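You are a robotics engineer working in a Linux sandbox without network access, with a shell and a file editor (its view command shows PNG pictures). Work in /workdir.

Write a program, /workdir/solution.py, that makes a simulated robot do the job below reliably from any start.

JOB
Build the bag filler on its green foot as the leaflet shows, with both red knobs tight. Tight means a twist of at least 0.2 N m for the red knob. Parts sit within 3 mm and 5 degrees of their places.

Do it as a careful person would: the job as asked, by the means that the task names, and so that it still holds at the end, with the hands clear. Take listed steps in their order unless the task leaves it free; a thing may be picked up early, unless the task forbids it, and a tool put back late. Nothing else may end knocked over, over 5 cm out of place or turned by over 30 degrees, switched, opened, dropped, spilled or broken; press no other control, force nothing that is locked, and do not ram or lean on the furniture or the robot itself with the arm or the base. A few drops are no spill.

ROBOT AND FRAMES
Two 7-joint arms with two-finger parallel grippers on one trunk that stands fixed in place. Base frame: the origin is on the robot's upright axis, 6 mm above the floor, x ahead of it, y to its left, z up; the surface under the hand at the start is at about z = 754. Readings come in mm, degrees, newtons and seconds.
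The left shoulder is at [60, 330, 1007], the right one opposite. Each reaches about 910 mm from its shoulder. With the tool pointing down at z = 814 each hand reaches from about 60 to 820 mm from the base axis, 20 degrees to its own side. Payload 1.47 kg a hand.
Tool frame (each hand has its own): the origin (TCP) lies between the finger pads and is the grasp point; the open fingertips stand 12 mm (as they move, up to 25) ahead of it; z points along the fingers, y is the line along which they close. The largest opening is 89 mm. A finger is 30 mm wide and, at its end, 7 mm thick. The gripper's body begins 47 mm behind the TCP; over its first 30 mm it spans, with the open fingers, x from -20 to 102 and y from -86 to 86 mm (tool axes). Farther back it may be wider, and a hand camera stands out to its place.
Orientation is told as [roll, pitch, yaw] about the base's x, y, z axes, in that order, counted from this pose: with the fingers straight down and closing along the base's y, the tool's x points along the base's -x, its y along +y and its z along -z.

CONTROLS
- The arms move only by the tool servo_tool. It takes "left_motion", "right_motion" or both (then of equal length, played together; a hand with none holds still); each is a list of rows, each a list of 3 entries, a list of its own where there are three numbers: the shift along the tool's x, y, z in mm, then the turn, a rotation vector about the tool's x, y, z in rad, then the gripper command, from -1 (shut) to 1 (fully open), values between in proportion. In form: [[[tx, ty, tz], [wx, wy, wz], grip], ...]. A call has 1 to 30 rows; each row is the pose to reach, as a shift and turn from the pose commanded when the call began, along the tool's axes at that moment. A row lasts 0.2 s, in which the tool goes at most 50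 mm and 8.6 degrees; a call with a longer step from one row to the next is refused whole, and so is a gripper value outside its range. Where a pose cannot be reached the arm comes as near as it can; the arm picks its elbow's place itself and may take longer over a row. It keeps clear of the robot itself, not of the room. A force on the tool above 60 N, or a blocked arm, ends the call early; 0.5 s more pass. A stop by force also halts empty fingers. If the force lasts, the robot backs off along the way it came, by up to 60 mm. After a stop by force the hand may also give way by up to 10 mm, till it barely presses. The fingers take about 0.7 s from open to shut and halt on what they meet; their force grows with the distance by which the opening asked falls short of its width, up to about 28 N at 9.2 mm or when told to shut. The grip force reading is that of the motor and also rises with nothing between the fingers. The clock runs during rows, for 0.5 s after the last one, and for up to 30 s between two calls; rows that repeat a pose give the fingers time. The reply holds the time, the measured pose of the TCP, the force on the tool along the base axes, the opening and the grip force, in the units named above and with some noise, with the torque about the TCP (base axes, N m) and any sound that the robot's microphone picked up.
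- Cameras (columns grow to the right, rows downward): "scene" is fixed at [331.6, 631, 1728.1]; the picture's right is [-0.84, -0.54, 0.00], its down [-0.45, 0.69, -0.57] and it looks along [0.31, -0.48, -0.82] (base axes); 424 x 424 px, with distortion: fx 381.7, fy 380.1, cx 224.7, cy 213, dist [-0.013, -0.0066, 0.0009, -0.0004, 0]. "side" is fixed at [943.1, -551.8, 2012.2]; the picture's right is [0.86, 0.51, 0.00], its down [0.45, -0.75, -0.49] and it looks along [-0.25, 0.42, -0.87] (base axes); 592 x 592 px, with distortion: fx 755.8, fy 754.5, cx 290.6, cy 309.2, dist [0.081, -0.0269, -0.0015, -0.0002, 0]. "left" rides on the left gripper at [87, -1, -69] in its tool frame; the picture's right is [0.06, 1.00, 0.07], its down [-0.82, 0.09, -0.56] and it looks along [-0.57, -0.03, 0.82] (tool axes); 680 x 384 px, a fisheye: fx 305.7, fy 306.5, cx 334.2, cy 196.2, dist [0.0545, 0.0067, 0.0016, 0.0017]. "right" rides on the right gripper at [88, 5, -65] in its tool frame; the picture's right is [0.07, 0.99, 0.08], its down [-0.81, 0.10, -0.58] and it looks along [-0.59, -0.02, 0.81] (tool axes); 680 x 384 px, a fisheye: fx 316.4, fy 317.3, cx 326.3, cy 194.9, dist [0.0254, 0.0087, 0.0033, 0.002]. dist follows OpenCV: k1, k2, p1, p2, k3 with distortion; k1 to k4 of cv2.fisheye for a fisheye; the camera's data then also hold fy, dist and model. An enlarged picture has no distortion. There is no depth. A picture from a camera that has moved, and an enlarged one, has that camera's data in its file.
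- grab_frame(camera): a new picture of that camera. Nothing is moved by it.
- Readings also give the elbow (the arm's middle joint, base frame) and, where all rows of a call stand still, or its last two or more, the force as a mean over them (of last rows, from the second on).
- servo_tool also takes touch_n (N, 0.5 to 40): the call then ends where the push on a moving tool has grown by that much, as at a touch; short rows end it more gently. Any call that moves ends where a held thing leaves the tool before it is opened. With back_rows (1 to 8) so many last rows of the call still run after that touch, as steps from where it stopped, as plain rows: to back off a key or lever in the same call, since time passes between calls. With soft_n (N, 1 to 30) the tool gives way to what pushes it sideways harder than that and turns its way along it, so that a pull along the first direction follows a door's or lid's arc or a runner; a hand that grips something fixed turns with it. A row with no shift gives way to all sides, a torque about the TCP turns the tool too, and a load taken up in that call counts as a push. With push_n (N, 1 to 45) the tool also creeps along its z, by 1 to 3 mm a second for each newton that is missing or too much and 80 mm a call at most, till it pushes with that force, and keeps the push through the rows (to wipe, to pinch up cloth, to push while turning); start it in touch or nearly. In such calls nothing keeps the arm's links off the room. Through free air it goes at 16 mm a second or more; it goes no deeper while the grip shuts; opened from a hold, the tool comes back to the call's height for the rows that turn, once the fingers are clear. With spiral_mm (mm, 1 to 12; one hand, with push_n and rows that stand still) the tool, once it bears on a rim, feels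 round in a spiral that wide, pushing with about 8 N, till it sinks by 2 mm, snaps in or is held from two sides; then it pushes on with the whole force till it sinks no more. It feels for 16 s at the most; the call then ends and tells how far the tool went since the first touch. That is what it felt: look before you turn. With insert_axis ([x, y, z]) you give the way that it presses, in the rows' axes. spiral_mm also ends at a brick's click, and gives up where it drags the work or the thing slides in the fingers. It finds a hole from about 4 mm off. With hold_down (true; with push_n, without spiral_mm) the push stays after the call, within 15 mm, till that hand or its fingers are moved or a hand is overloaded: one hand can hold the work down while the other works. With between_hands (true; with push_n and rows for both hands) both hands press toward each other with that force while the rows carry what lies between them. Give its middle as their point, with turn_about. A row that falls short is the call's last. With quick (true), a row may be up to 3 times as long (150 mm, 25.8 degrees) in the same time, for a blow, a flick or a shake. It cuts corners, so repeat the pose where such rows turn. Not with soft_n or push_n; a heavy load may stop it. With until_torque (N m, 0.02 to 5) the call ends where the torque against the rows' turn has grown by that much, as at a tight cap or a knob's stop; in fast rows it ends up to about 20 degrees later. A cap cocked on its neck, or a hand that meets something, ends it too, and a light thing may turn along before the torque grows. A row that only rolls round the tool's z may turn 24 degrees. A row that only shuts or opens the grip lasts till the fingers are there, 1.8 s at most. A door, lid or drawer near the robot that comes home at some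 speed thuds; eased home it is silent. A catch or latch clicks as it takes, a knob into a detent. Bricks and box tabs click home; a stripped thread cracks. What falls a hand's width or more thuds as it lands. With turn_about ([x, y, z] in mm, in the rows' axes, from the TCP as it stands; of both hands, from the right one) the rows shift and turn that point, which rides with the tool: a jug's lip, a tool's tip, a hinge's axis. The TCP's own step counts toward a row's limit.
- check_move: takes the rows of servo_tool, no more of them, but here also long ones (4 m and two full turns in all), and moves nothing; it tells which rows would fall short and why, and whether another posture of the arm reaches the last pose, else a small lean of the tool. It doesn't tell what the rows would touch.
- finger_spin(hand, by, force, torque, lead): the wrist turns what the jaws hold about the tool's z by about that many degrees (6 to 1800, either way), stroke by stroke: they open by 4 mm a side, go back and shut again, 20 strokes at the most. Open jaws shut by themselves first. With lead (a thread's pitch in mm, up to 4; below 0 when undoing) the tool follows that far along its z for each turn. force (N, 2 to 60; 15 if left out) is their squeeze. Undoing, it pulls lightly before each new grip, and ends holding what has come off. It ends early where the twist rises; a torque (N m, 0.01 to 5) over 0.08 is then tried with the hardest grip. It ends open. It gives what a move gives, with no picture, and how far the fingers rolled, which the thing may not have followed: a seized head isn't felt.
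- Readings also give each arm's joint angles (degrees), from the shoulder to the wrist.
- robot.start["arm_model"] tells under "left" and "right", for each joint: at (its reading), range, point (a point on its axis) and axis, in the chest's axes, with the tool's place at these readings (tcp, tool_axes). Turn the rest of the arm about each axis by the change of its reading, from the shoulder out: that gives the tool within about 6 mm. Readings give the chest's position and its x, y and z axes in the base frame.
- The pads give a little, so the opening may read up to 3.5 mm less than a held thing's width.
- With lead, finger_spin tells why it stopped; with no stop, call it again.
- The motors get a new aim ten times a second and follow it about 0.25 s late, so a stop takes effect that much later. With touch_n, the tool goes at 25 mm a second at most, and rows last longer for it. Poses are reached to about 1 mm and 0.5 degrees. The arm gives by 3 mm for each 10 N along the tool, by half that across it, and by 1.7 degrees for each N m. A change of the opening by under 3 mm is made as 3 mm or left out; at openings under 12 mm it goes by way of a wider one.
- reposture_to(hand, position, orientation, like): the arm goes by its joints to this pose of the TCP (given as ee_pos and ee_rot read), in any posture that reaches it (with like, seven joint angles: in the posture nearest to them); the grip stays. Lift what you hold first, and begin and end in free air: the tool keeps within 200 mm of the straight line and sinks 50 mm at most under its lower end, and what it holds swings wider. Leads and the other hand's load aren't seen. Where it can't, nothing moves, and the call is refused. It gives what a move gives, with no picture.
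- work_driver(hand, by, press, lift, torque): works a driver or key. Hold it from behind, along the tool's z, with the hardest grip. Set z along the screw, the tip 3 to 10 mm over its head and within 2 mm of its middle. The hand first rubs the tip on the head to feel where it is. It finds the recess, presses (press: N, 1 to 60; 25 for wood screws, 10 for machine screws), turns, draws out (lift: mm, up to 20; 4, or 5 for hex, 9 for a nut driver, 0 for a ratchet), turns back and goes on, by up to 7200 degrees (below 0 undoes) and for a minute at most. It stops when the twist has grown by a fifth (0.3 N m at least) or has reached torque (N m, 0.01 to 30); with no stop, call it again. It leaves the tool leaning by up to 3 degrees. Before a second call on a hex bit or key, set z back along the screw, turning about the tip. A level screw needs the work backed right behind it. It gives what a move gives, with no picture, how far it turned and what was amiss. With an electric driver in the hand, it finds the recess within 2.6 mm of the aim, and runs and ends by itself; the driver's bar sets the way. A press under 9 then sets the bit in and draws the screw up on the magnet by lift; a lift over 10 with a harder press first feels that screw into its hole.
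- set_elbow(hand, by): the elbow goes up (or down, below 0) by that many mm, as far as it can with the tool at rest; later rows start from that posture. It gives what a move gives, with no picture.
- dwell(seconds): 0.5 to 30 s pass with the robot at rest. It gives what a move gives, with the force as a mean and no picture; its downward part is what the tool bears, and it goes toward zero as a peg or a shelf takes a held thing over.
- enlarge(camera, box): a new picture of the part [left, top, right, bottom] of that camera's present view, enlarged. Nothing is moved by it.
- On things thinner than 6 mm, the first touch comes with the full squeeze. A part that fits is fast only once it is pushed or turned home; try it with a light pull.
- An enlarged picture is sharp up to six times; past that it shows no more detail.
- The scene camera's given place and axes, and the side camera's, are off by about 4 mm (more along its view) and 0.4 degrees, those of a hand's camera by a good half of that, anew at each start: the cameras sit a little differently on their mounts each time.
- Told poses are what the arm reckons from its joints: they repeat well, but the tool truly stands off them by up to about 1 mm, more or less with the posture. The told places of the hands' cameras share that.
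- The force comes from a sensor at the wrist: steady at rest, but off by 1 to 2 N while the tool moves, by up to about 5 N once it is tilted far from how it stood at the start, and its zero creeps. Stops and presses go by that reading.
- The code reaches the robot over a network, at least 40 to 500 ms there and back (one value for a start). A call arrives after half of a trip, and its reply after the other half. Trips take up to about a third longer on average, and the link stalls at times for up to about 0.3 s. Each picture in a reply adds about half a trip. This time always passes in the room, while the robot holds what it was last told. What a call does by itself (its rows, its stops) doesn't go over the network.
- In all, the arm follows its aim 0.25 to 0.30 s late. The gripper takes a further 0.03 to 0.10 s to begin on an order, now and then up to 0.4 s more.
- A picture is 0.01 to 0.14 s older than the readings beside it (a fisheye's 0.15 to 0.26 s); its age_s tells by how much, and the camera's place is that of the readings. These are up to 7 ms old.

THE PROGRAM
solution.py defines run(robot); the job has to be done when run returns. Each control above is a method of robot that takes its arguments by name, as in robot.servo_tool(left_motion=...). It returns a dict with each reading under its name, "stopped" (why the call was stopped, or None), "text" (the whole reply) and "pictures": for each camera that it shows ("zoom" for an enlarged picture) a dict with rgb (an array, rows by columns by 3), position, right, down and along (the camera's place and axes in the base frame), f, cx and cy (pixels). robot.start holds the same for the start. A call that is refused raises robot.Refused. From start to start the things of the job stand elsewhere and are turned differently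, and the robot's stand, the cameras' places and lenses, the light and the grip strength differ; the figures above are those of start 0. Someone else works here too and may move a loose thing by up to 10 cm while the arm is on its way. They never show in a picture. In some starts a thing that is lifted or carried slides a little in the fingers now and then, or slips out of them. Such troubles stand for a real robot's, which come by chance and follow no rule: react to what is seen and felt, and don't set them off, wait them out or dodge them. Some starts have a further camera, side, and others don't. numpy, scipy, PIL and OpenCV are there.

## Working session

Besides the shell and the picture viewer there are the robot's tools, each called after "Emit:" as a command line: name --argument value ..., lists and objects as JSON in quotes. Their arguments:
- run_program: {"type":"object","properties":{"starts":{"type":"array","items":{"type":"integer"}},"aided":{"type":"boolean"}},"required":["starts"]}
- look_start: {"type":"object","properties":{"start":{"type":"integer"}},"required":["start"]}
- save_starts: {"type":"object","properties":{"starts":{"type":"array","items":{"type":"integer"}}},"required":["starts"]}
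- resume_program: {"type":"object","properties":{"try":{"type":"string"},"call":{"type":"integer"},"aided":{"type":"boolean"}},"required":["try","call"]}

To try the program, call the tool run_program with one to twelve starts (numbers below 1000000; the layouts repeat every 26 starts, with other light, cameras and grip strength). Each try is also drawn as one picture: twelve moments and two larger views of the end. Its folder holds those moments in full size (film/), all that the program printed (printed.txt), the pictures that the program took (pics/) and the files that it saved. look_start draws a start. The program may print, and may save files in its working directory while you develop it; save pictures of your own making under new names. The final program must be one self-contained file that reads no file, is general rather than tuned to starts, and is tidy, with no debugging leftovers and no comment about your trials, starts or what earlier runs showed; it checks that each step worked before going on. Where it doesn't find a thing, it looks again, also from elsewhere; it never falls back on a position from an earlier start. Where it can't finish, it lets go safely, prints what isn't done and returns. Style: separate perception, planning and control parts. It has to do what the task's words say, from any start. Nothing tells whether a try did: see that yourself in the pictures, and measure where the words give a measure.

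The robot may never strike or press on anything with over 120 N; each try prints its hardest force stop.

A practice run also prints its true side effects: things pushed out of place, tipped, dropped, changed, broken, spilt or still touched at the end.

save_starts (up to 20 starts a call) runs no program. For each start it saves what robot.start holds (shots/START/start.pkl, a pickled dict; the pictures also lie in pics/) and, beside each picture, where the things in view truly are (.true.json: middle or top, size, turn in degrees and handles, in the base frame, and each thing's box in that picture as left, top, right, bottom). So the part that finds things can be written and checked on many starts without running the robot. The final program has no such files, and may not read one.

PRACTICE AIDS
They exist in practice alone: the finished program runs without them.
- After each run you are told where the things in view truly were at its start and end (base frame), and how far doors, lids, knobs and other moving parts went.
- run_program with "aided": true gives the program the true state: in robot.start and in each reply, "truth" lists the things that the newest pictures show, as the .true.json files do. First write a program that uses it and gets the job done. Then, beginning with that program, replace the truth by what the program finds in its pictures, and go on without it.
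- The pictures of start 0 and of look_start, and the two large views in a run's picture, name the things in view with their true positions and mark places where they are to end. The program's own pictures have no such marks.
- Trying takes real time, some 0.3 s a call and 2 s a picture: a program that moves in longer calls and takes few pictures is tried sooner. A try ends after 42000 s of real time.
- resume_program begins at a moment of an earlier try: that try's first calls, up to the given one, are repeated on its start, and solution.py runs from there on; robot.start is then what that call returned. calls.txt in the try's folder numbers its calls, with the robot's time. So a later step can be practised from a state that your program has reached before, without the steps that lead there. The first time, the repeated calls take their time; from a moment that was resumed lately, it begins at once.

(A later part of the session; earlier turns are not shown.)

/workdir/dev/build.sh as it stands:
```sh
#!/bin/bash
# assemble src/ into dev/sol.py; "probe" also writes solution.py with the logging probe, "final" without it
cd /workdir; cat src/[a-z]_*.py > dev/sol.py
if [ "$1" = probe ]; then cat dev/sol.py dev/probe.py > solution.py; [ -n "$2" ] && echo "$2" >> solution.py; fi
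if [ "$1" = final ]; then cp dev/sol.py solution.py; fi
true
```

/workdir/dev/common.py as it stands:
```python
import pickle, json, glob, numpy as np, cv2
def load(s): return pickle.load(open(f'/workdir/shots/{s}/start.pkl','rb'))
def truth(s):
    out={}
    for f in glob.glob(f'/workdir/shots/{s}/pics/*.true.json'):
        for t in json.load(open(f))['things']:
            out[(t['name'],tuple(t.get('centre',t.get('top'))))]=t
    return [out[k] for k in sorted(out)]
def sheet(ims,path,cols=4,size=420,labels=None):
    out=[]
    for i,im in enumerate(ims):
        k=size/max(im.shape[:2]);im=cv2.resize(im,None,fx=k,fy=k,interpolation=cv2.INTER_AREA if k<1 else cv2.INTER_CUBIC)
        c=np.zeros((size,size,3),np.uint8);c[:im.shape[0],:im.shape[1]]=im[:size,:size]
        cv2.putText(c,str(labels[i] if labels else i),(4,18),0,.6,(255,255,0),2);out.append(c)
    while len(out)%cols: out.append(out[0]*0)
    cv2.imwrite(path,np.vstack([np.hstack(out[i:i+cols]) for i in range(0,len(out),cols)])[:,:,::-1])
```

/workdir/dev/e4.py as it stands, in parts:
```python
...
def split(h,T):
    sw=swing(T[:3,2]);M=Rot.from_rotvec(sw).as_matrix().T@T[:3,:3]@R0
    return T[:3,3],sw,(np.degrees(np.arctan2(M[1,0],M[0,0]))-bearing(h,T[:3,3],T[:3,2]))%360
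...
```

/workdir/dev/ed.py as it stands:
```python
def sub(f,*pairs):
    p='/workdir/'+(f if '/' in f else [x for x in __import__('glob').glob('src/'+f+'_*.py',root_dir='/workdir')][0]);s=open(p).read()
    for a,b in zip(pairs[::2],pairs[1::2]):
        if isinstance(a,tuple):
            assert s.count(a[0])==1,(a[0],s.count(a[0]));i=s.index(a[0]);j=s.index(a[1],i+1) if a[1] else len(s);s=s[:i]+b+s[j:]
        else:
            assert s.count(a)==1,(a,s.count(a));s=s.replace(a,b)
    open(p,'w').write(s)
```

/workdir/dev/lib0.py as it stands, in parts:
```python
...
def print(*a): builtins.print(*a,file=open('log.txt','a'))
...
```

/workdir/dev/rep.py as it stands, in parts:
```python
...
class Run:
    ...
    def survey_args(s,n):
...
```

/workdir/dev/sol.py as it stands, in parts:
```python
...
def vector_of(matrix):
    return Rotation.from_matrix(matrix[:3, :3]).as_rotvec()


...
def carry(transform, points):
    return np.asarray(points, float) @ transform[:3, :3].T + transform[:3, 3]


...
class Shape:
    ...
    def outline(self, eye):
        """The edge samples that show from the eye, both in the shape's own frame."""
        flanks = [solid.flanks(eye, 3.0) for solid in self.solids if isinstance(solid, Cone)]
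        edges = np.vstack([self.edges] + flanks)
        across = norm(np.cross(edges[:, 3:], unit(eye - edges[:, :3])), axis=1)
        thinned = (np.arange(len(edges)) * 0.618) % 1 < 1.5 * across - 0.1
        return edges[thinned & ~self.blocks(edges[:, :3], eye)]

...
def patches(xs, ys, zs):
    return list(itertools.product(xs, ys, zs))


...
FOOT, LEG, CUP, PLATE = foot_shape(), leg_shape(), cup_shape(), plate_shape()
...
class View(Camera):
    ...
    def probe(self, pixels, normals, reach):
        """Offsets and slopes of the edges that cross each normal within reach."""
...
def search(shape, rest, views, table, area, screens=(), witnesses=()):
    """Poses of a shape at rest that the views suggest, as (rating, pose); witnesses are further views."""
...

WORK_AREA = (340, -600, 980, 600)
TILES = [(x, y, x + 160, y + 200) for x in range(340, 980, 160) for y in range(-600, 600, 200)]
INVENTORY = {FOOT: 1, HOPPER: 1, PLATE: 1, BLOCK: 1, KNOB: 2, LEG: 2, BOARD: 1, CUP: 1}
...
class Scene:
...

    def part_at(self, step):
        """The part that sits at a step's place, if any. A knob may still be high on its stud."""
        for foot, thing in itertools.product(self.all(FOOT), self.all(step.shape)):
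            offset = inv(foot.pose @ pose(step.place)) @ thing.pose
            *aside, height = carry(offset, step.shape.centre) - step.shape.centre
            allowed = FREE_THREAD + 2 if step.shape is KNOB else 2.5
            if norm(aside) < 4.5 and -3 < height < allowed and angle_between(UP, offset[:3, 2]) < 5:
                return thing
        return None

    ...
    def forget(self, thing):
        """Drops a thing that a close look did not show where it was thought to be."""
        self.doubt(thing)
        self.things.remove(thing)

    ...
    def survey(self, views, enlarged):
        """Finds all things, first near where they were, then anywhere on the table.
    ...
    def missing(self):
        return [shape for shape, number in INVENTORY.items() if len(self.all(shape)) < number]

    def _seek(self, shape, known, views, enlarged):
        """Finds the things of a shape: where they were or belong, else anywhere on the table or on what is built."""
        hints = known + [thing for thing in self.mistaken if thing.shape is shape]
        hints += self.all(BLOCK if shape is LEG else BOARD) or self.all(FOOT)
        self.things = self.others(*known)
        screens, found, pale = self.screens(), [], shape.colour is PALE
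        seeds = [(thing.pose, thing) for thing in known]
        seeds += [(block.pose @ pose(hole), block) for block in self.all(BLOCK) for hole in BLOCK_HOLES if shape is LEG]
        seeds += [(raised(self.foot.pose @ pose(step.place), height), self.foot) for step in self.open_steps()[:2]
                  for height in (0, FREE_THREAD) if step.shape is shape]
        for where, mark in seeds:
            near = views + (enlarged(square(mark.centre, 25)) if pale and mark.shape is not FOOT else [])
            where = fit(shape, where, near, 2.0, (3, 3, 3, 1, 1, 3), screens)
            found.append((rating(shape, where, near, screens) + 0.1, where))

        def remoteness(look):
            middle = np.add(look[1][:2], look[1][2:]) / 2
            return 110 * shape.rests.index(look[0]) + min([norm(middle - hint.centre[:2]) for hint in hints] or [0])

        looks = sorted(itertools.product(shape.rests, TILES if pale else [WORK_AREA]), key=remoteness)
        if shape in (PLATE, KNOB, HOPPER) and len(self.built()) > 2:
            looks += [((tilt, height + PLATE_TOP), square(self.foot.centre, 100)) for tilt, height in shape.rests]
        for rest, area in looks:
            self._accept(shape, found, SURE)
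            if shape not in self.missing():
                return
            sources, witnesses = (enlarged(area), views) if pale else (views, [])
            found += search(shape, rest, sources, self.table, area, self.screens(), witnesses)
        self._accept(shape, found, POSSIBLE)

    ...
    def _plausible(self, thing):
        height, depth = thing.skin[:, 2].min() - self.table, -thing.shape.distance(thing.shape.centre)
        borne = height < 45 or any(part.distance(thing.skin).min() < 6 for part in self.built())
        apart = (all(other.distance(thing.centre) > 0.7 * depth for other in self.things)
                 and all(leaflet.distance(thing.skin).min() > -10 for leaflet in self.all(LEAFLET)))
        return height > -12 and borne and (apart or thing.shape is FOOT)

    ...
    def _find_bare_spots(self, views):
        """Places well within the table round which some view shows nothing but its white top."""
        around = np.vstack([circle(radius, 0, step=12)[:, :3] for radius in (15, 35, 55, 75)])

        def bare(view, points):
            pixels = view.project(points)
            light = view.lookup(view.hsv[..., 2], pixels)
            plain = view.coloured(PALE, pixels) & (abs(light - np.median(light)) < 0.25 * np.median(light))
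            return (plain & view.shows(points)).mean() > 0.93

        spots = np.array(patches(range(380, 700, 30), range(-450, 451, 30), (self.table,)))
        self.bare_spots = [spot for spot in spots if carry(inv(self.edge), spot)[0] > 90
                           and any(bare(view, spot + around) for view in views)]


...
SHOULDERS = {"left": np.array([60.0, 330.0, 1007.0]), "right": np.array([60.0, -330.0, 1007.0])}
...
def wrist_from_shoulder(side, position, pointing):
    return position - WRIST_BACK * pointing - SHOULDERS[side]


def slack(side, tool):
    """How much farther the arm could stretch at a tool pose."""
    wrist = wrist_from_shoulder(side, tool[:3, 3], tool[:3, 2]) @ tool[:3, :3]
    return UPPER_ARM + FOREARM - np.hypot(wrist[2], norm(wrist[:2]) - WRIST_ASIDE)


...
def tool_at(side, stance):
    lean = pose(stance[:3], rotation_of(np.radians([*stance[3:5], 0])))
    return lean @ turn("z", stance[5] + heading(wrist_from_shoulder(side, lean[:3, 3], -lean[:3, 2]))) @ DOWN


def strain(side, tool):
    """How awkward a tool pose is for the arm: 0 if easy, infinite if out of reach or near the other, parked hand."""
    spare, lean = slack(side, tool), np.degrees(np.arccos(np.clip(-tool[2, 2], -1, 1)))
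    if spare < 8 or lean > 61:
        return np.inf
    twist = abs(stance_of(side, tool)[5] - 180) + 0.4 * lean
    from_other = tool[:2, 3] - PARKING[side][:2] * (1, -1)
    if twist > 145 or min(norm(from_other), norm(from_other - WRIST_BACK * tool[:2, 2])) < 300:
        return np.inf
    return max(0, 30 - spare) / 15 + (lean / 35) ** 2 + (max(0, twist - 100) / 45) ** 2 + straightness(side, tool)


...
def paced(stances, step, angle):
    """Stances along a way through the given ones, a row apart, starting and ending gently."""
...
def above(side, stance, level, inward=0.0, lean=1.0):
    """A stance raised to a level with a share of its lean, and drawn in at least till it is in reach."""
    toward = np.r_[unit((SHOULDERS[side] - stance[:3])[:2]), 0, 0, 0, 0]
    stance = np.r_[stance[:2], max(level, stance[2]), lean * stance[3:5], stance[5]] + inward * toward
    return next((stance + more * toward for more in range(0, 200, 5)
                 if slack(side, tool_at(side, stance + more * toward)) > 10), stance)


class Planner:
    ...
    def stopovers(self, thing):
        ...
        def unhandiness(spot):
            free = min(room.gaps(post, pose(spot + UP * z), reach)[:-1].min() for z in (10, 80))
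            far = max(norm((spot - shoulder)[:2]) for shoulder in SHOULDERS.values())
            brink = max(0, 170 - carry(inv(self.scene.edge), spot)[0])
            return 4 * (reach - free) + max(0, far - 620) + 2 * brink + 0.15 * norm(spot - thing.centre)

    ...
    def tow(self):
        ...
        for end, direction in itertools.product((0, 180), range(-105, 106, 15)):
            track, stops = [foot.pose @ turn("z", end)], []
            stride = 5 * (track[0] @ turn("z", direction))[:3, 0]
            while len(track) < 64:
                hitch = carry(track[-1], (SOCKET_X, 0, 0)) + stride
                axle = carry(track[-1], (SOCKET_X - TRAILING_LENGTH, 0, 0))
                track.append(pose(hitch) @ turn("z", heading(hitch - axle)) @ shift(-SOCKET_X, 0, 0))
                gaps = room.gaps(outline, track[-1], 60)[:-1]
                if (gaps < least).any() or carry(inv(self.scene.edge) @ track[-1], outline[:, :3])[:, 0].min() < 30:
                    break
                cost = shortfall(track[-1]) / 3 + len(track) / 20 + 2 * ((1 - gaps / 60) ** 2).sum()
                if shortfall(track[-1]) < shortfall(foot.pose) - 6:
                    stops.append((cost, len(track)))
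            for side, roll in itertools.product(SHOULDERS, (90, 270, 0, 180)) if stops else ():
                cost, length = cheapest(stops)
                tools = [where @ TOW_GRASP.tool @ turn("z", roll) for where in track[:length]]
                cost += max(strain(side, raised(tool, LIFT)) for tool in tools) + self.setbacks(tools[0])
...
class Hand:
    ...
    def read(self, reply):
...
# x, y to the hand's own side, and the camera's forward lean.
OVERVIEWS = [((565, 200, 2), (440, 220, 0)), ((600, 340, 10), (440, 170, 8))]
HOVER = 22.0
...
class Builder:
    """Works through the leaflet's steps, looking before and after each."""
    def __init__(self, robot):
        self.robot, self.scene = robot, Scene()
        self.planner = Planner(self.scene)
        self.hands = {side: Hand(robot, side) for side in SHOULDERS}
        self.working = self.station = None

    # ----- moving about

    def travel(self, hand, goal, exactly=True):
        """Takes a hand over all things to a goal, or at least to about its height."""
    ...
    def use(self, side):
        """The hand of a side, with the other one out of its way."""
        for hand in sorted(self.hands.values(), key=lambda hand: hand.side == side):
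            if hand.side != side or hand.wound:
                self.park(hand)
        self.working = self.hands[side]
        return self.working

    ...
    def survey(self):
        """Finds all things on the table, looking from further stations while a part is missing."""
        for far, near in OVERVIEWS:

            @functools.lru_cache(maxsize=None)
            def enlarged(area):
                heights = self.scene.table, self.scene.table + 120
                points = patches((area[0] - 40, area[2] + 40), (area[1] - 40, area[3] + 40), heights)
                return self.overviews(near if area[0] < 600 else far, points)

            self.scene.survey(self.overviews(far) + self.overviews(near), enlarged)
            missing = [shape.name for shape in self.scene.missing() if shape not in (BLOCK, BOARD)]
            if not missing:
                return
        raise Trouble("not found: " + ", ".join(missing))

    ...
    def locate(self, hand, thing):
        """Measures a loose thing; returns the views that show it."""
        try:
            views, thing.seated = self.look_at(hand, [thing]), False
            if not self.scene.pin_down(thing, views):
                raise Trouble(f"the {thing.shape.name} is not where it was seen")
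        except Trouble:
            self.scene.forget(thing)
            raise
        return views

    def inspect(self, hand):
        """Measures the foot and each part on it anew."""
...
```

```bash
cd /workdir/dev && python - <<'E'
import glob,os,cv2,numpy as np
d='/workdir/runs/028_start5207/pics/'
fs=sorted([f for f in glob.glob(d+'*.png') if 'zoom' not in f],key=lambda f:int(os.path.basename(f).split('_')[0]))
print([os.path.basename(f) for f in fs][:24])
ims=[cv2.imread(f) for f in fs[12:16]]
cv2.imwrite('z.png',np.vstack([np.hstack(ims[:2]),np.hstack(ims[2:])]))
E
```

```text
['000_scene.png', '000_left.png', '000_right.png', '000_side.png', '001_left.png', '002_right.png', '006_left.png', '012_right.png', '015_left.png', '016_right.png', '020_left.png', '021_right.png', '203_left.png', '204_right.png', '207_left.png', '208_right.png', '304_left.png', '305_right.png', '308_left.png', '309_right.png', '409_left.png', '410_right.png', '413_left.png', '414_right.png']
```

View /workdir/dev/z.png

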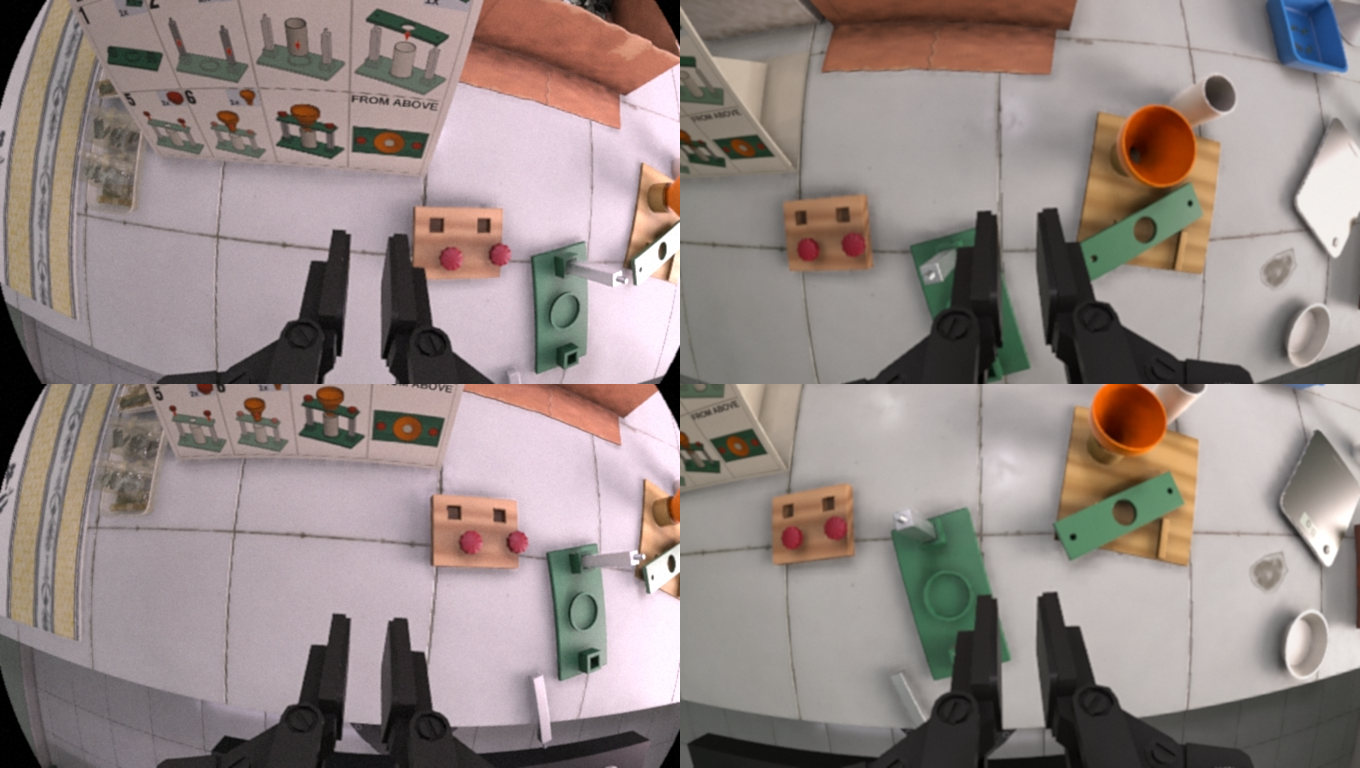

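```bash
cd /workdir && cat dev/reg.py; cat dev/sol.py > solution.py; cat >> solution.py <<'E'

def run(robot):
    import pickle
    B=Builder(robot);rng=np.random.default_rng(0);out=[]
    for side in ('left','right'):
        h=B.use(side)
        B.travel(h,tool_at(side,np.r_[480,200*h.sign,1050,0,0,180]))
        n=0
        while n<220:
            a=rng.uniform(0,2*np.pi);l=rng.choice([0,15,20,32,45,58])
            st=np.r_[rng.uniform(170,400),h.sign*rng.uniform(-250,520),rng.choice([778,778,830,900,980]),l*np.cos(a),l*np.sin(a),rng.uniform(35,325)]
            T=tool_at(side,st)
            if strain(side,T)>6: continue
            n+=1
            top=above(side,st,max(st[2]+60,950))
            P=[tool_at(side,s) for s in paced([h.stance,top,st],60,20)][:29]+[T]
            rows=[[m[:3,3].tolist(),vector_of(m).tolist(),1.0] for m in (inv(h.tool)@p for p in P)]
            try: t=robot.check_move(**{side+'_motion':rows})['text']
            except robot.Refused as e: t='REFUSED '+str(e)
            out.append((side,st,T,len(rows),t))
    pickle.dump((out,robot.start['arm_model']),open('cm.pkl','wb'))
E
```

```text
from rep import *
from multiprocessing import Pool
kinds=sys.argv[2].split(',')
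def one(d):
    R=Run(os.path.basename(d));o={}
    for n,e in enumerate(R.rec):
        if e['f'] not in kinds: continue
        sc,a,e=R.state(n);f=e['f']
        th=a[0] if isinstance(a[0],Thing) else sc.foot if f in('refit_foot','refit_built') else sc.part_at(a[0])
        V=[x for x in a if isinstance(x,View)] or [x for x in a if isinstance(x,list)][0]
        t0=time.time();r=getattr(sc,f)(*a,**e['k'])
        if f=='refit_foot': r=0 if r is None else rating(FOOT,th.pose,r[1] if isinstance(r,list) else [v.moved(r) for v in V],sc.screens(th))
        if f in('pin_down','refit_mounted'): r=rating(th.shape,th.pose,V,sc.screens(th))
        er=R.err(V[-1].id,th.shape,th.pose) if th.shape in CZ else None
        o[d[-12:],n]=(f,th.shape.name,float(r),np.full(3,np.nan) if er is None else er,time.time()-t0)
    return o
if __name__=='__main__':
    ds=[d for p in sys.argv[1].split(',') for d in sorted(glob.glob('/workdir/runs/'+p+'*')) if os.path.exists(d+'/rec.pkl')]
    O={}
    for o in Pool(2).imap(one,ds): O.update(o)
    pickle.dump(O,open('reg_%s.pkl'%os.environ.get('SOL','sol'),'wb'))
    for k in sorted({v[:2] for v in O.values()}):
        E=[(kk,v) for kk,v in O.items() if v[:2]==k];S=np.array([v[2] for _,v in E]);D=np.array([norm(v[3]) for _,v in E]);ok=D<10
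        print(*k,len(E),'score',np.percentile(S[ok],[0,10,50]).round(2),'err',np.percentile(D[ok],[50,90,100]).round(1),'bad',S[D>=10].round(2),'t %.1f'%np.mean([v[4] for _,v in E]),E[np.argmin(S+9*~ok)][0])
```

Emit:
run_program --starts '[7]' --aided true

```text
start 7: the program ran to its end; ended at 46 s after 448 calls; force stops 0; side effects: none; picture: runs/029_start7/film.png
truly, at the start (base frame, mm): green filler foot middle [641.0, -95.0, 779.0], turned 25.0 degrees; square leg middle [581.0, 99.0, 837.0], turned 95.0 degrees; square leg middle [584.0, 29.0, 837.0], turned 177.0 degrees; white bag cup middle [715.0, -458.0, 810.0], turned 64.0 degrees; green bridge plate middle [550.0, -374.0, 781.0], turned -67.0 degrees; orange hopper middle [649.0, -363.0, 820.0], turned 27.0 degrees; red knob middle [538.0, 79.0, 791.0], turned 91.0 degrees; red knob middle [546.0, 7.0, 791.0], turned 113.0 degrees; hopper board middle [594.0, -400.0, 784.0], turned -103.0 degrees; leg block middle [557.0, 63.0, 771.0], turned -87.0 degrees; bag filler leaflet middle [748.0, 324.0, 893.0], turned -91.0 degrees
truly, at the end (base frame, mm): green filler foot middle [641.0, -95.0, 779.0], turned 25.0 degrees; square leg middle [581.0, 99.0, 837.0], turned 95.0 degrees; square leg middle [584.0, 29.0, 837.0], turned 177.0 degrees; white bag cup middle [715.0, -458.0, 810.0], turned 64.0 degrees; green bridge plate middle [550.0, -374.0, 781.0], turned -67.0 degrees; orange hopper middle [649.0, -363.0, 820.0], turned 27.0 degrees; red knob middle [538.0, 79.0, 791.0], turned 91.0 degrees; red knob middle [546.0, 7.0, 791.0], turned 113.0 degrees; hopper board middle [594.0, -400.0, 784.0], turned -103.0 degrees; leg block middle [557.0, 63.0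, 771.0], turned -87.0 degrees; amber tab packet middle [588.0, 621.0, 770.0], turned 89.0 degrees; clear tab packet middle [626.0, 640.0, 793.0], turned -100.0 degrees
truly, parts that move: kitchen scale tare button slides from 0 (shut) to 2 (open) mm: -0 at the start, -0 to -0 on the way, -0 at the end
```

```bash
cd /workdir && cp dev/final_v1.py solution.py && cd dev && python - <<'E'
from data import *
import re
out,am=pickle.load(open(glob.glob('/workdir/runs/029_*/cm.pkl')[0],'rb'))
from collections import Counter
c=Counter(re.sub(r'-?[\d.]+','N',t)[:260] for *_,t in out)
for k,v in c.most_common(12): print(v,k)
print([j['range'] for j in am['left']['joints']] if 'joints' in am['left'] else am['left'])
E
```

```text
391 every row is in reach
4 left hand would fall short: row N, N (row N: the arm would meet the robot's body; short by N mm and N degrees; no clear posture reaches the last pose from here; it does with the tool turned by [N, N, N] degrees about the base axes)
3 left hand would fall short: row N, N, N (row N: joint N, N at its end (N is at the shoulder); short by N mm and N degrees; another posture of the arm reaches the last pose)
3 right hand would fall short: row N, N, N, N (row N: joint N, N at its end (N is at the shoulder); short by N mm and N degrees; another posture of the arm reaches the last pose)
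2 left hand would fall short: row N, N, N, N, N (row N: the arm would meet the other arm; short by N mm and N degrees; no clear posture reaches the last pose from here; it does with the tool turned by [N, N, N] degrees about the base axes)
2 left hand would fall short: row N, N, N, N (row N: the arm would meet the robot's body; short by N mm and N degrees; another posture of the arm reaches the last pose)
2 left hand would fall short: row N, N, N (row N: the arm would meet the robot's body; short by N mm and N degrees; no clear posture reaches the last pose from here; it does with the tool turned by [N, N, N] degrees about the base axes)
2 left hand would fall short: row N, N, N, N, N (row N: the arm would meet the robot's body; short by N mm and N degrees; no clear posture reaches the last pose from here; it does with the tool turned by [N, N, N] degrees about the base axes)
2 left hand would fall short: row N, N, N, N, N (row N: joint N, N at its end (N is at the shoulder); short by N mm and N degrees; no clear posture reaches the last pose from here; it does with the tool turned by [N, N, N] degrees about the base axes)
2 left hand would fall short: row N, N, N, N, N, N (row N: the arm would meet the other arm; short by N mm and N degrees; no clear posture reaches the last pose from here; it does with the tool turned by [N, N, N] degrees about the base axes)
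2 left hand would fall short: row N, N, N, N (row N: joint N, N at its end (N is at the shoulder); short by N mm and N degrees; another posture of the arm reaches the last pose)
2 right hand would fall short: row N, N, N, N, N, N (row N: the arm would meet the robot's body; short by N mm and N degrees; no clear posture reaches the last pose from here; it does with the tool turned by [N, N, N] degrees about the base axes)
{'at': [24.84, -3.64, 6.63, 108.6, 0.42, 74.54, -148.86], 'range': [[-175.0, 175.0], [-116.0, 118.0], [-175.0, 175.0], [-3.0, 181.0], [-175.0, 175.0], [-95.0, 178.0], [-175.0, 175.0]], 'point': [[60.0, 330.0, 0.0], [60.0, 330.0, 0.0], [43.1, 337.8, 292.4], [87.8, 310.5, 295.7], [387.2, 127.4, 282.0], [387.2, 127.4, 282.0], [452.8, 87.5, 185.7]], 'axis': [[0.0, 0.0, -1.0], [0.4201, 0.9075, 0.0], [0.0577, -0.0267, -0.998], [0.5218, 0.853, 0.0073], [-0.825, 0.5025, 0.2585], [0.5202, 0.854, 0.0002], [-0.0073, 0.0041, 1.0]], 'slides': [False, False, False, False, False, False, False], 'tcp': [453.8, 86.9, 35.9], 'tool_axes': [[-1.0, 0.0037, -0.0073], [0.0037, 1.0, -0.0041], [0.0073, -0.0041, -1.0]]}
```

```bash
cd /workdir/dev && python - <<'E'
from data import *
import re
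out,am=pickle.load(open(glob.glob('/workdir/runs/029_*/cm.pkl')[0],'rb'))
rows=[]
for side,st,T,n,t in out:
    w=wrist_from_shoulder(side,T[:3,3],T[:3,2]);sg=1 if side=='left' else -1
    why='' if 'every' in t else re.search(r'\(row \d+: ([^;(]*)',t).group(1)[-22:]+' '+re.search(r'short by ([\d.]+) mm and ([\d.]+)',t).group(0)[9:]
    rows.append((norm(w[:2]),w[0]+60,sg*(w[1]+SHOULDERS[side][1]),w[2]+1007,why))
rows.sort()
for lo in range(0,400,40):
    r=[x for x in rows if lo<=x[0]<lo+40];print(lo,len(r),sum(bool(x[4]) for x in r),end=' | ')
print()
for lo in range(-40,400,40):
    r=[x for x in rows if lo<=x[1]<lo+40 and x[0]>150];print(lo,len(r),sum(bool(x[4]) for x in r),end=' | ')
print()
for x in rows:
    if x[4] and x[0]>120: print(np.round(x[:4]),x[4])
E
```

```text
0 3 3 | 40 8 8 | 80 11 10 | 120 19 13 | 160 20 2 | 200 34 0 | 240 49 5 | 280 41 0 | 320 46 1 | 360 45 0 | 
-40 3 1 | 0 8 3 | 40 7 4 | 80 6 2 | 120 16 3 | 160 23 3 | 200 49 0 | 240 55 1 | 280 60 0 | 320 55 0 | 360 49 0 | 
[ 122.  149.  247. 1062.] joint 2, 4 at its end  11.0 mm and 0.0
[ 124.  180.  362. 1075.] joint 2, 4 at its end  36.0 mm and 0.0
[ 125.   74.  454. 1189.]  meet the robot's body 19.0 mm and 0.0
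[132. 187. 292. 987.] joint 2, 4 at its end  45.0 mm and 0.0
[ 133.  123.  447. 1031.] joint 2, 4 at its end  36.0 mm and 24.0
[ 135.  195.  325. 1017.]  meet the robot's body 9.0 mm and 0.0
[ 140.  188.  272. 1189.]  meet the robot's body 8.0 mm and 0.0
[ 142.  100.  194. 1039.]  meet the robot's body 16.0 mm and 5.0
[ 148.  195.  270. 1017.] joint 2, 4 at its end  15.0 mm and 0.0
[ 149.  207.  351. 1062.] joint 2, 4 at its end  13.0 mm and 0.0
[ 150.  188.  253. 1025.] joint 2, 4 at its end  27.0 mm and 0.0
[ 154.  196.  256. 1132.]  meet the robot's body 22.0 mm and 10.0
[156.  18. 481. 909.] joint 2, 4 at its end  50.0 mm and 35.0
[ 161.  192.  422. 1147.]  meet the robot's body 6.0 mm and 58.0
[199.  42. 132. 909.]  meet the robot's body 6.0 mm and 0.0
[ 244.  183.  541. 1212.] joint 2, 7 at its end  9.0 mm and 0.0
[249.  23. 576. 909.] joint 2, 4 at its end  11.0 mm and 97.0
[ 252.  244.  503. 1025.] joint 2, 7 at its end  8.0 mm and 0.0
[ 277.  -37.   70. 1031.]  meet the robot's body 4.0 mm and 54.0
[278.  44. 607. 909.]  meet the robot's body 17.0 mm and 0.0
[333.  45.  -2. 909.]  meet the robot's body 14.0 mm and 0.0
[ 482.   80. -152.  987.] uld meet the other arm 56.0 mm and 0.0
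[ 516.   38. -185.  909.] uld meet the other arm 18.0 mm and 4.0
[ 520.  149. -182. 1111.]  meet the robot's body 3.0 mm and 39.0
[ 552.  123. -219. 1219.] uld meet the other arm 15.0 mm and 0.0
[ 553.   74. -222. 1039.] uld meet the other arm 6.0 mm and 1.0
[ 565.  121. -232.  953.] uld meet the other arm 49.0 mm and 0.0
[ 645.   90. -315.  953.] uld meet the other arm 3.0 mm and 1.0
```

```bash
cd /workdir && cp dev/sol.py dev/sol_old.py && cd dev && python - <<'E'
from ed import sub
sub('d',
'WORK_AREA = (340, -600, 980, 600)','WORK_AREA = (180, -600, 980, 600)',
'for x in range(340, 980, 160)','for x in range(180, 980, 160)',
'''    def part_at(self, step):''','''    def inland(self, points):
        """How far points lie within the table's front edge."""
        return carry(inv(self.edge), points)[..., 0]

    def part_at(self, step):''',
'''        looks = sorted(itertools.product(shape.rests, TILES if pale else [WORK_AREA]), key=remoteness)
''','''        tiles = (tile for tile in TILES if self.inland(patches(tile[::2], tile[1::2], (self.table,))).max() > 10)
        looks = sorted(itertools.product(shape.rests, tiles if pale else [WORK_AREA]), key=remoteness)
''',
'''        return height > -12 and borne and (apart or thing.shape is FOOT)''',
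'''        return height > -12 and borne and (thing.shape is FOOT or (apart and self.inland(thing.centre) > -25))''',
'''if carry(inv(self.edge), spot)[0] > 90
''','''if self.inland(spot) > 90
''')
sub('e',
'170 - carry(inv(self.scene.edge), spot)[0])','170 - self.scene.inland(spot))',
'carry(inv(self.scene.edge) @ track[-1], outline[:, :3])[:, 0].min() < 30','self.scene.inland(carry(track[-1], outline[:, :3])).min() < 30',
('def strain(side, tool):','    twist = abs'),'''def strain(side, tool):
    """How awkward a tool pose is for the arm: 0 if easy, infinite if out of reach or near the trunk or parked hand."""
    spare, lean = slack(side, tool), np.degrees(np.arccos(np.clip(-tool[2, 2], -1, 1)))
    wrist = wrist_from_shoulder(side, tool[:3, 3], tool[:3, 2])
    if spare < 8 or lean > 61 or wrist[0] < 95 or norm(wrist[:2]) < 170:
        return np.inf
''')
sub('f',
'((600, 340, 10), (440, 170, 8))]','((600, 340, 10), (440, 170, 8)), ((565, 270, 2), (430, 340, 0))]',
'''        self.working = self.station = None
''','''        self.working = self.station = None
        self.false_finds = 0  # close looks in a row that did not bear out the survey
''',
'''        """Finds all things on the table, looking from further stations while a part is missing."""
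        for far, near in OVERVIEWS:
''','''        """Finds all things on the table, from other stations while a part is missing or keeps being mistaken."""
        first = self.false_finds // 2 % len(OVERVIEWS)
        for far, near in OVERVIEWS[first:] + OVERVIEWS[:first]:
''',
'''            self.scene.forget(thing)
            raise
        return views''','''            self.scene.forget(thing)
            self.false_finds += 1
            raise
        self.false_finds = 0
        return views''')
E
grep -n "def carry" -A4 ../src/a_geometry.py; ./build.sh probe; awk 'length>120{print FILENAME": "FNR}' sol.py
cat > s3.py <<'E'
from rep import *
from multiprocessing import Pool
def one(d):
    R=Run(os.path.basename(d));o=[]
    for n,e in enumerate(R.rec):
        if e['f']!='survey': continue
        sc,V,enl=R.survey_args(n);t0=time.time()
        try: sc.survey(V,enl)
        except ValueError: break
        bad=[nm for nm,p,_ in e['after'] if not any(t.shape.name==nm and norm(t.centre-carry(p,t.shape.centre))<8 for t in sc.things)]
        o.append(f'{n}:{len(sc.things)-len(e["after"])}{bad or ""} min inland {min(sc.inland(t.centre) for t in sc.things):.0f} {time.time()-t0:.0f}s')
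        if len(o)>1: break
    return d[-12:]+' '+' | '.join(o)
if __name__=='__main__':
    ds=[d for p in sys.argv[1].split(',') for d in sorted(glob.glob('/workdir/runs/'+p+'*')) if os.path.exists(d+'/rec.pkl')]
    for o in Pool(2).imap(one,ds): print(o,flush=True)
E
timeout 560 python s3.py 025,026
```

```text
62:def carry(transform, points):
63-    return np.asarray(points, float) @ transform[:3, :3].T + transform[:3, 3]
64-
65-
66-def angle_between(a, b):
025_start110 0:0 min inland 231 30s | 9:0['leg'] min inland 61 65s
025_start150 0:0 min inland 257 134s | 4:0 min inland 257 12s
025_start152 0:0 min inland 262 31s | 9:0 min inland 200 8s
025_start155 0:0 min inland 245 31s | 4:0 min inland 237 8s
026_start110 0:0 min inland 231 31s
026_start150 0:0 min inland 257 29s | 76:0 min inland 147 12s
026_start155 0:0 min inland 245 32s
026_start156 0:0 min inland 241 30s
026_start157 0:0 min inland 228 31s | 4:0 min inland 230 8s
026_start159 0:0 min inland 275 35s | 26:0 min inland 129 8s
```

```bash
cd /workdir && grep -n -A12 'survey\[9\]' runs/025_start110/log.txt | grep -E 'leg@|survey' ; grep -E 'TROUBLE|DROP' runs/025_start110/log.txt | head -5
```

```text
101:255s #123   =survey[9] pic56 None 28s 
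109-        leg@[648.2 388.6 829.2] tilt 0.7 err [ 0.2  0.6 -0.8] (0) 
110-        leg@[978.7 487.1 824. ] tilt 0.9 err [330.7  99.1  -6. ] (0) 
152s #62 DROP leg 20 23
161s #65 TROUBLE the leg slipped out of the fingers
312s #145 DROP leg 9 12
319s #148 TROUBLE the leg slipped out of the fingers
441s #208 TROUBLE the leg slipped out of the fingers
```

Emit:
run_program --starts '[5207]' --aided true

```text
start 5207: the program ran to its end; ended at 1078 s after 421 calls; force stops 0; side effects: none; picture: runs/030_start5207/film.png
truly, at the start (base frame, mm): green filler foot middle [641.0, -95.0, 779.0], turned 25.0 degrees; square leg middle [581.0, 99.0, 837.0], turned 95.0 degrees; square leg middle [584.0, 29.0, 837.0], turned 177.0 degrees; white bag cup middle [715.0, -458.0, 810.0], turned 64.0 degrees; green bridge plate middle [550.0, -374.0, 781.0], turned -67.0 degrees; orange hopper middle [649.0, -363.0, 820.0], turned 27.0 degrees; red knob middle [538.0, 79.0, 791.0], turned 91.0 degrees; red knob middle [546.0, 7.0, 791.0], turned 113.0 degrees; leg block middle [558.0, 63.0, 771.0], turned -87.0 degrees; hopper board middle [594.0, -400.0, 784.0], turned -103.0 degrees; bag filler leaflet middle [748.0, 324.0, 893.0], turned -91.0 degrees; carton flap middle [819.0, -97.0, 763.0], turned to -0.1 degrees (shut 0.0, open 80.0)
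truly, at the end (base frame, mm): green filler foot middle [438.0, -118.0, 779.0], turned -14.0 degrees; square leg middle [516.0, -137.0, 843.0], turned 75.0 degrees; square leg middle [361.0, -100.0, 843.0], turned 165.0 degrees; white bag cup middle [438.0, -119.0, 822.0], turned 96.0 degrees; green bridge plate middle [439.0, -119.0, 903.0], turned -13.0 degrees; orange hopper middle [439.0, -119.0, 921.0], turned 59.0 degrees; red knob middle [516.0, -137.0, 918.0], turned -13.0 degrees; red knob middle [361.0, -100.0, 918.0], turned -123.0 degrees; white counting dish middle [334.0, -712.0, 777.0], turned -99.0 degrees; amber tab packet middle [588.0, 621.0, 770.0], turned 89.0 degrees; hopper board middle [594.0, -400.0, 784.0], turned -103.0 degrees; clear tab packet middle [626.0, 640.0, 793.0], turned -100.0 degrees; kitchen scale tare button middle [494.0, -779.0, 780.0], slid to -0.0 (shut 0.0, open 2.0)
truly, parts that move: carton flap turns from 0 (shut) to 80 (open) degrees: -0.1 at the start, -0.1 to -0.1 on the way, -0.1 at the end; kitchen scale tare button slides from 0 (shut) to 2 (open) mm: -0 at the start, -0 to -0 on the way, -0 at the end
Trouble: the foot has moved
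The bag filler is built and both knobs are tight.
```

Emit:
resume_program --try "028_start5207" --call 202 --aided true

```text
start 5207: the program crashed; ended at 415 s after 0 calls; force stops 0; side effects: none; picture: runs/031_start5207/film.png
truly, at the start (base frame, mm): green filler foot middle [641.0, -95.0, 779.0], turned 25.0 degrees; square leg middle [581.0, 99.0, 837.0], turned 95.0 degrees; square leg middle [584.0, 29.0, 837.0], turned 177.0 degrees; white bag cup middle [715.0, -458.0, 810.0], turned 64.0 degrees; green bridge plate middle [550.0, -374.0, 781.0], turned -67.0 degrees; orange hopper middle [649.0, -363.0, 820.0], turned 27.0 degrees; red knob middle [538.0, 79.0, 791.0], turned 91.0 degrees; red knob middle [546.0, 7.0, 791.0], turned 113.0 degrees; leg block middle [558.0, 63.0, 771.0], turned -87.0 degrees; hopper board middle [594.0, -400.0, 784.0], turned -103.0 degrees; bag filler leaflet middle [748.0, 324.0, 893.0], turned -91.0 degrees; carton flap middle [819.0, -97.0, 763.0], turned to -0.1 degrees (shut 0.0, open 80.0)
truly, at the end (base frame, mm): green filler foot middle [452.0, -140.0, 779.0], turned 13.0 degrees; square leg middle [530.0, -121.0, 843.0], turned 104.0 degrees; square leg middle [283.0, -86.0, 770.0], turned 10.0 degrees; white bag cup middle [715.0, -458.0, 810.0], turned 64.0 degrees; green bridge plate middle [550.0, -374.0, 781.0], turned -67.0 degrees; orange hopper middle [649.0, -363.0, 820.0], turned 27.0 degrees; red knob middle [539.0, 79.0, 791.0], turned 91.0 degrees; red knob middle [546.0, 7.0, 791.0], turned 113.0 degrees; leg block middle [558.0, 63.0, 771.0], turned -87.0 degrees; hopper board middle [594.0, -400.0, 784.0], turned -103.0 degrees; bag filler leaflet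 middle [748.0, 324.0, 893.0], turned -91.0 degrees
truly, parts that move: carton flap turns from 0 (shut) to 80 (open) degrees: -0.1 at the start, -0.1 to -0.1 on the way, -0.1 at the end; kitchen scale tare button slides from 0 (shut) to 2 (open) mm: -0 at the start, -0 to -0 on the way, -0 at the end
Traceback (most recent call last):
  File "solution.py", line 2171, in run
    tr=Builder.travel;rng=np.random.default_rng(int(abs(robot.start['left_ee_pos'][0]*10)+robot.start['pictures']['scene']['rgb'].sum()%9973));left=dict(_DROPS)
                                                                                          ~~~~~~~~~~~~~~~~~~~~~~~^^^^^^^^^
KeyError: 'scene'
```

```bash
cd /workdir && ls runs | tail -2; dev/lg 031 0 140 | head -70
```

```text
030_start5207
031_start5207awk: fatal: cannot open file `/workdir/runs/031*/log.txt' for reading: No such file or directory
```

```bash
cd /workdir && python - <<'E'
s=open('dev/probe.py').read()
s=s.replace("robot.start['pictures']['scene']['rgb'].sum()%9973","sum(int(p['rgb'].sum()) for p in (robot.start.get('pictures') or {}).values())%9973")
open('dev/probe.py','w').write(s)
E
dev/build.sh probe
```

```text
(no output)
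```

Emit:
resume_program --try "028_start5207" --call 202 --aided true

```text
start 5207: the program ran to its end; ended at 1391 s after 394 calls; force stops 0; side effects: none; picture: runs/032_start5207/film.png
truly, at the start (base frame, mm): green filler foot middle [641.0, -95.0, 779.0], turned 25.0 degrees; square leg middle [581.0, 99.0, 837.0], turned 95.0 degrees; square leg middle [584.0, 29.0, 837.0], turned 177.0 degrees; white bag cup middle [715.0, -458.0, 810.0], turned 64.0 degrees; green bridge plate middle [550.0, -374.0, 781.0], turned -67.0 degrees; orange hopper middle [649.0, -363.0, 820.0], turned 27.0 degrees; red knob middle [538.0, 79.0, 791.0], turned 91.0 degrees; red knob middle [546.0, 7.0, 791.0], turned 113.0 degrees; leg block middle [558.0, 63.0, 771.0], turned -87.0 degrees; hopper board middle [594.0, -400.0, 784.0], turned -103.0 degrees; bag filler leaflet middle [748.0, 324.0, 893.0], turned -91.0 degrees; carton flap middle [819.0, -97.0, 763.0], turned to -0.1 degrees (shut 0.0, open 80.0)
truly, at the end (base frame, mm): green filler foot middle [452.0, -140.0, 779.0], turned 14.0 degrees; square leg middle [530.0, -121.0, 843.0], turned 102.0 degrees; square leg middle [374.0, -160.0, 843.0], turned -78.0 degrees; white bag cup middle [453.0, -140.0, 822.0], turned 134.0 degrees; green bridge plate middle [452.0, -140.0, 903.0], turned 13.0 degrees; orange hopper middle [453.0, -141.0, 921.0], turned 55.0 degrees; red knob middle [530.0, -121.0, 918.0], turned -52.0 degrees; red knob middle [374.0, -160.0, 918.0], turned -49.0 degrees; white counting dish middle [334.0, -712.0, 777.0], turned -99.0 degrees; amber tab packet middle [588.0, 621.0, 770.0], turned 89.0 degrees; hopper board middle [594.0, -400.0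, 784.0], turned -103.0 degrees; kitchen scale tare button middle [494.0, -779.0, 780.0], slid to -0.0 (shut 0.0, open 2.0); clear tab packet middle [626.0, 640.0, 793.0], turned -100.0 degrees
truly, parts that move: carton flap turns from 0 (shut) to 80 (open) degrees: -0.1 at the start, -0.1 to -0.1 on the way, -0.1 at the end; kitchen scale tare button slides from 0 (shut) to 2 (open) mm: -0 at the start, -0 to -0 on the way, -0 at the end
The bag filler is built and both knobs are tight.
```

```bash
cd /workdir && ls runs | tail -1; dev/lg 032 0 140 | head -60
```

```text
032_start5207
0s #2 > survey
608s #104 =refit[1] pic63 0.88 1s leg block@[557.8 61.8 768.2] tilt 0.0 err [-0.2 -1.2 -2.8] (0) moved 0.1 0.7
608s #104 =refit[2] pic63 0.88 2s hopper board@[593.5 -400.6 784.6] tilt 0.0 err [-0.5 -0.6 0.6] (0) moved 0.2 0.7
608s #104 =survey[0] pic63 None 120s 
 foot@[451.5 -141.3 778.6] tilt 0.0 err [-0.5 -1.3 -0.4] (0) 
 hopper@[650.7 -364.5 817.6] tilt 1.2 err [1.7 -1.5 -2.4] (0) 
 plate@[549.6 -376.6 781.2] tilt 4.0 err [-0.4 -2.6 0.2] (5) 
 leg block@[557.8 61.8 768.2] tilt 0.0 err [-0.2 -1.2 -2.8] (0) 
 knob@[546. 6.2 788.7] tilt 8.9 err [-0. -0.8 -2.3] (0) 
 knob@[538.5 77.4 789.2] tilt 1.5 err [-0.5 -1.6 -1.8] (0) 
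 leg@[529.1 -122.7 843.5] tilt 0.5 err [-0.9 -1.7 0.5] (0) 
 leg@[284.3 -90.2 770.8] tilt 89.9 err [1.3 -4.2 0.8] (90) 
 hopper board@[593.5 -400.6 784.6] tilt 0.0 err [-0.5 -0.6 0.6] (0) 
 cup@[714.3 -461.7 809.2] tilt 177.2 err [-0.7 -3.7 -0.8] (0) 
621s #106 > inspect left
636s #112 =refit_foot[3] pic65 0.83 cam [0. 0. -0.] [-0.1 -0.2 0. ] 1s foot@[452. -139.7 778.2] tilt 0.0 err [-0. 0.3 -0.8] (0) moved 1.7 0.2
636s #112 =refit_mounted[4] pic65 1.0 0s leg@[530.2 -120.9 842.6] tilt 0.2 err [0.2 0.1 -0.4] (0) moved 0.8 0.7
636s #112 > locate left leg
643s #116 =refit[6] pic67 0.88 0s leg@[282.7 -86.1 768.5] tilt 89.9 err [-0.3 -0.1 -1.5] (90) moved 5.0 26.0
643s #116 =pin_down[5] pic67 1.0 4s leg@[282.7 -86.1 768.5] tilt 89.9 err [-0.3 -0.1 -1.5] (90) moved 5.0 26.0
643s #116 > pick left leg cost 57.6 lean 90 at [18.8 0. 64. ] open 44 relay True 
655s #119 =refit[7] pic68 0.76 0s leg@[282.8 -86. 768.7] tilt 90.1 err [-0.2 -0. -1.3] (90) moved 0.2 0.2
664s #125 =refit_held[8] pic69 0.88 0s leg@[283. -86.3 823.7] tilt 90.2 err [-0. -0.3 -1.3] (90) moved 0.4 0.3
664s #125 > lay_down left 
671s #127 > lower left 
678s #131 lower 4.10
682s #134 > inspect left
696s #140 =refit_foot[9] pic71 0.84 cam [0. -0. -0.] [0.2 -0.1 0. ] 1s foot@[452.2 -139.4 778.1] tilt 0.0 err [0.2 0.6 -0.9] (0) moved 0.3 0.0
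696s #140 =refit_mounted[10] pic71 1.0 0s leg@[530.4 -120.7 842.6] tilt 0.2 err [0.4 0.3 -0.4] (0) moved 0.1 0.4
696s #140 > locate left leg
```

```bash
cd /workdir && dev/build.sh final && cp solution.py dev/final_v2.py && md5sum solution.py && wc -l solution.py && python -c "import ast;ast.parse(open('solution.py').read())" && (python -m pyflakes solution.py 2>/dev/null; grep -nE 'open\(|pickle|truth|probe \-|_log' solution.py; diff dev/final_v1.py solution.py | grep -c '^>')
```

```text
ceb0f2632bfa3cc2277e5688d652df33  solution.py
2109 solution.py
1469:        def in_the_open(stance):
1478:        first, last = in_the_open(start), in_the_open(end)
22grep: warning: stray \ before -
```

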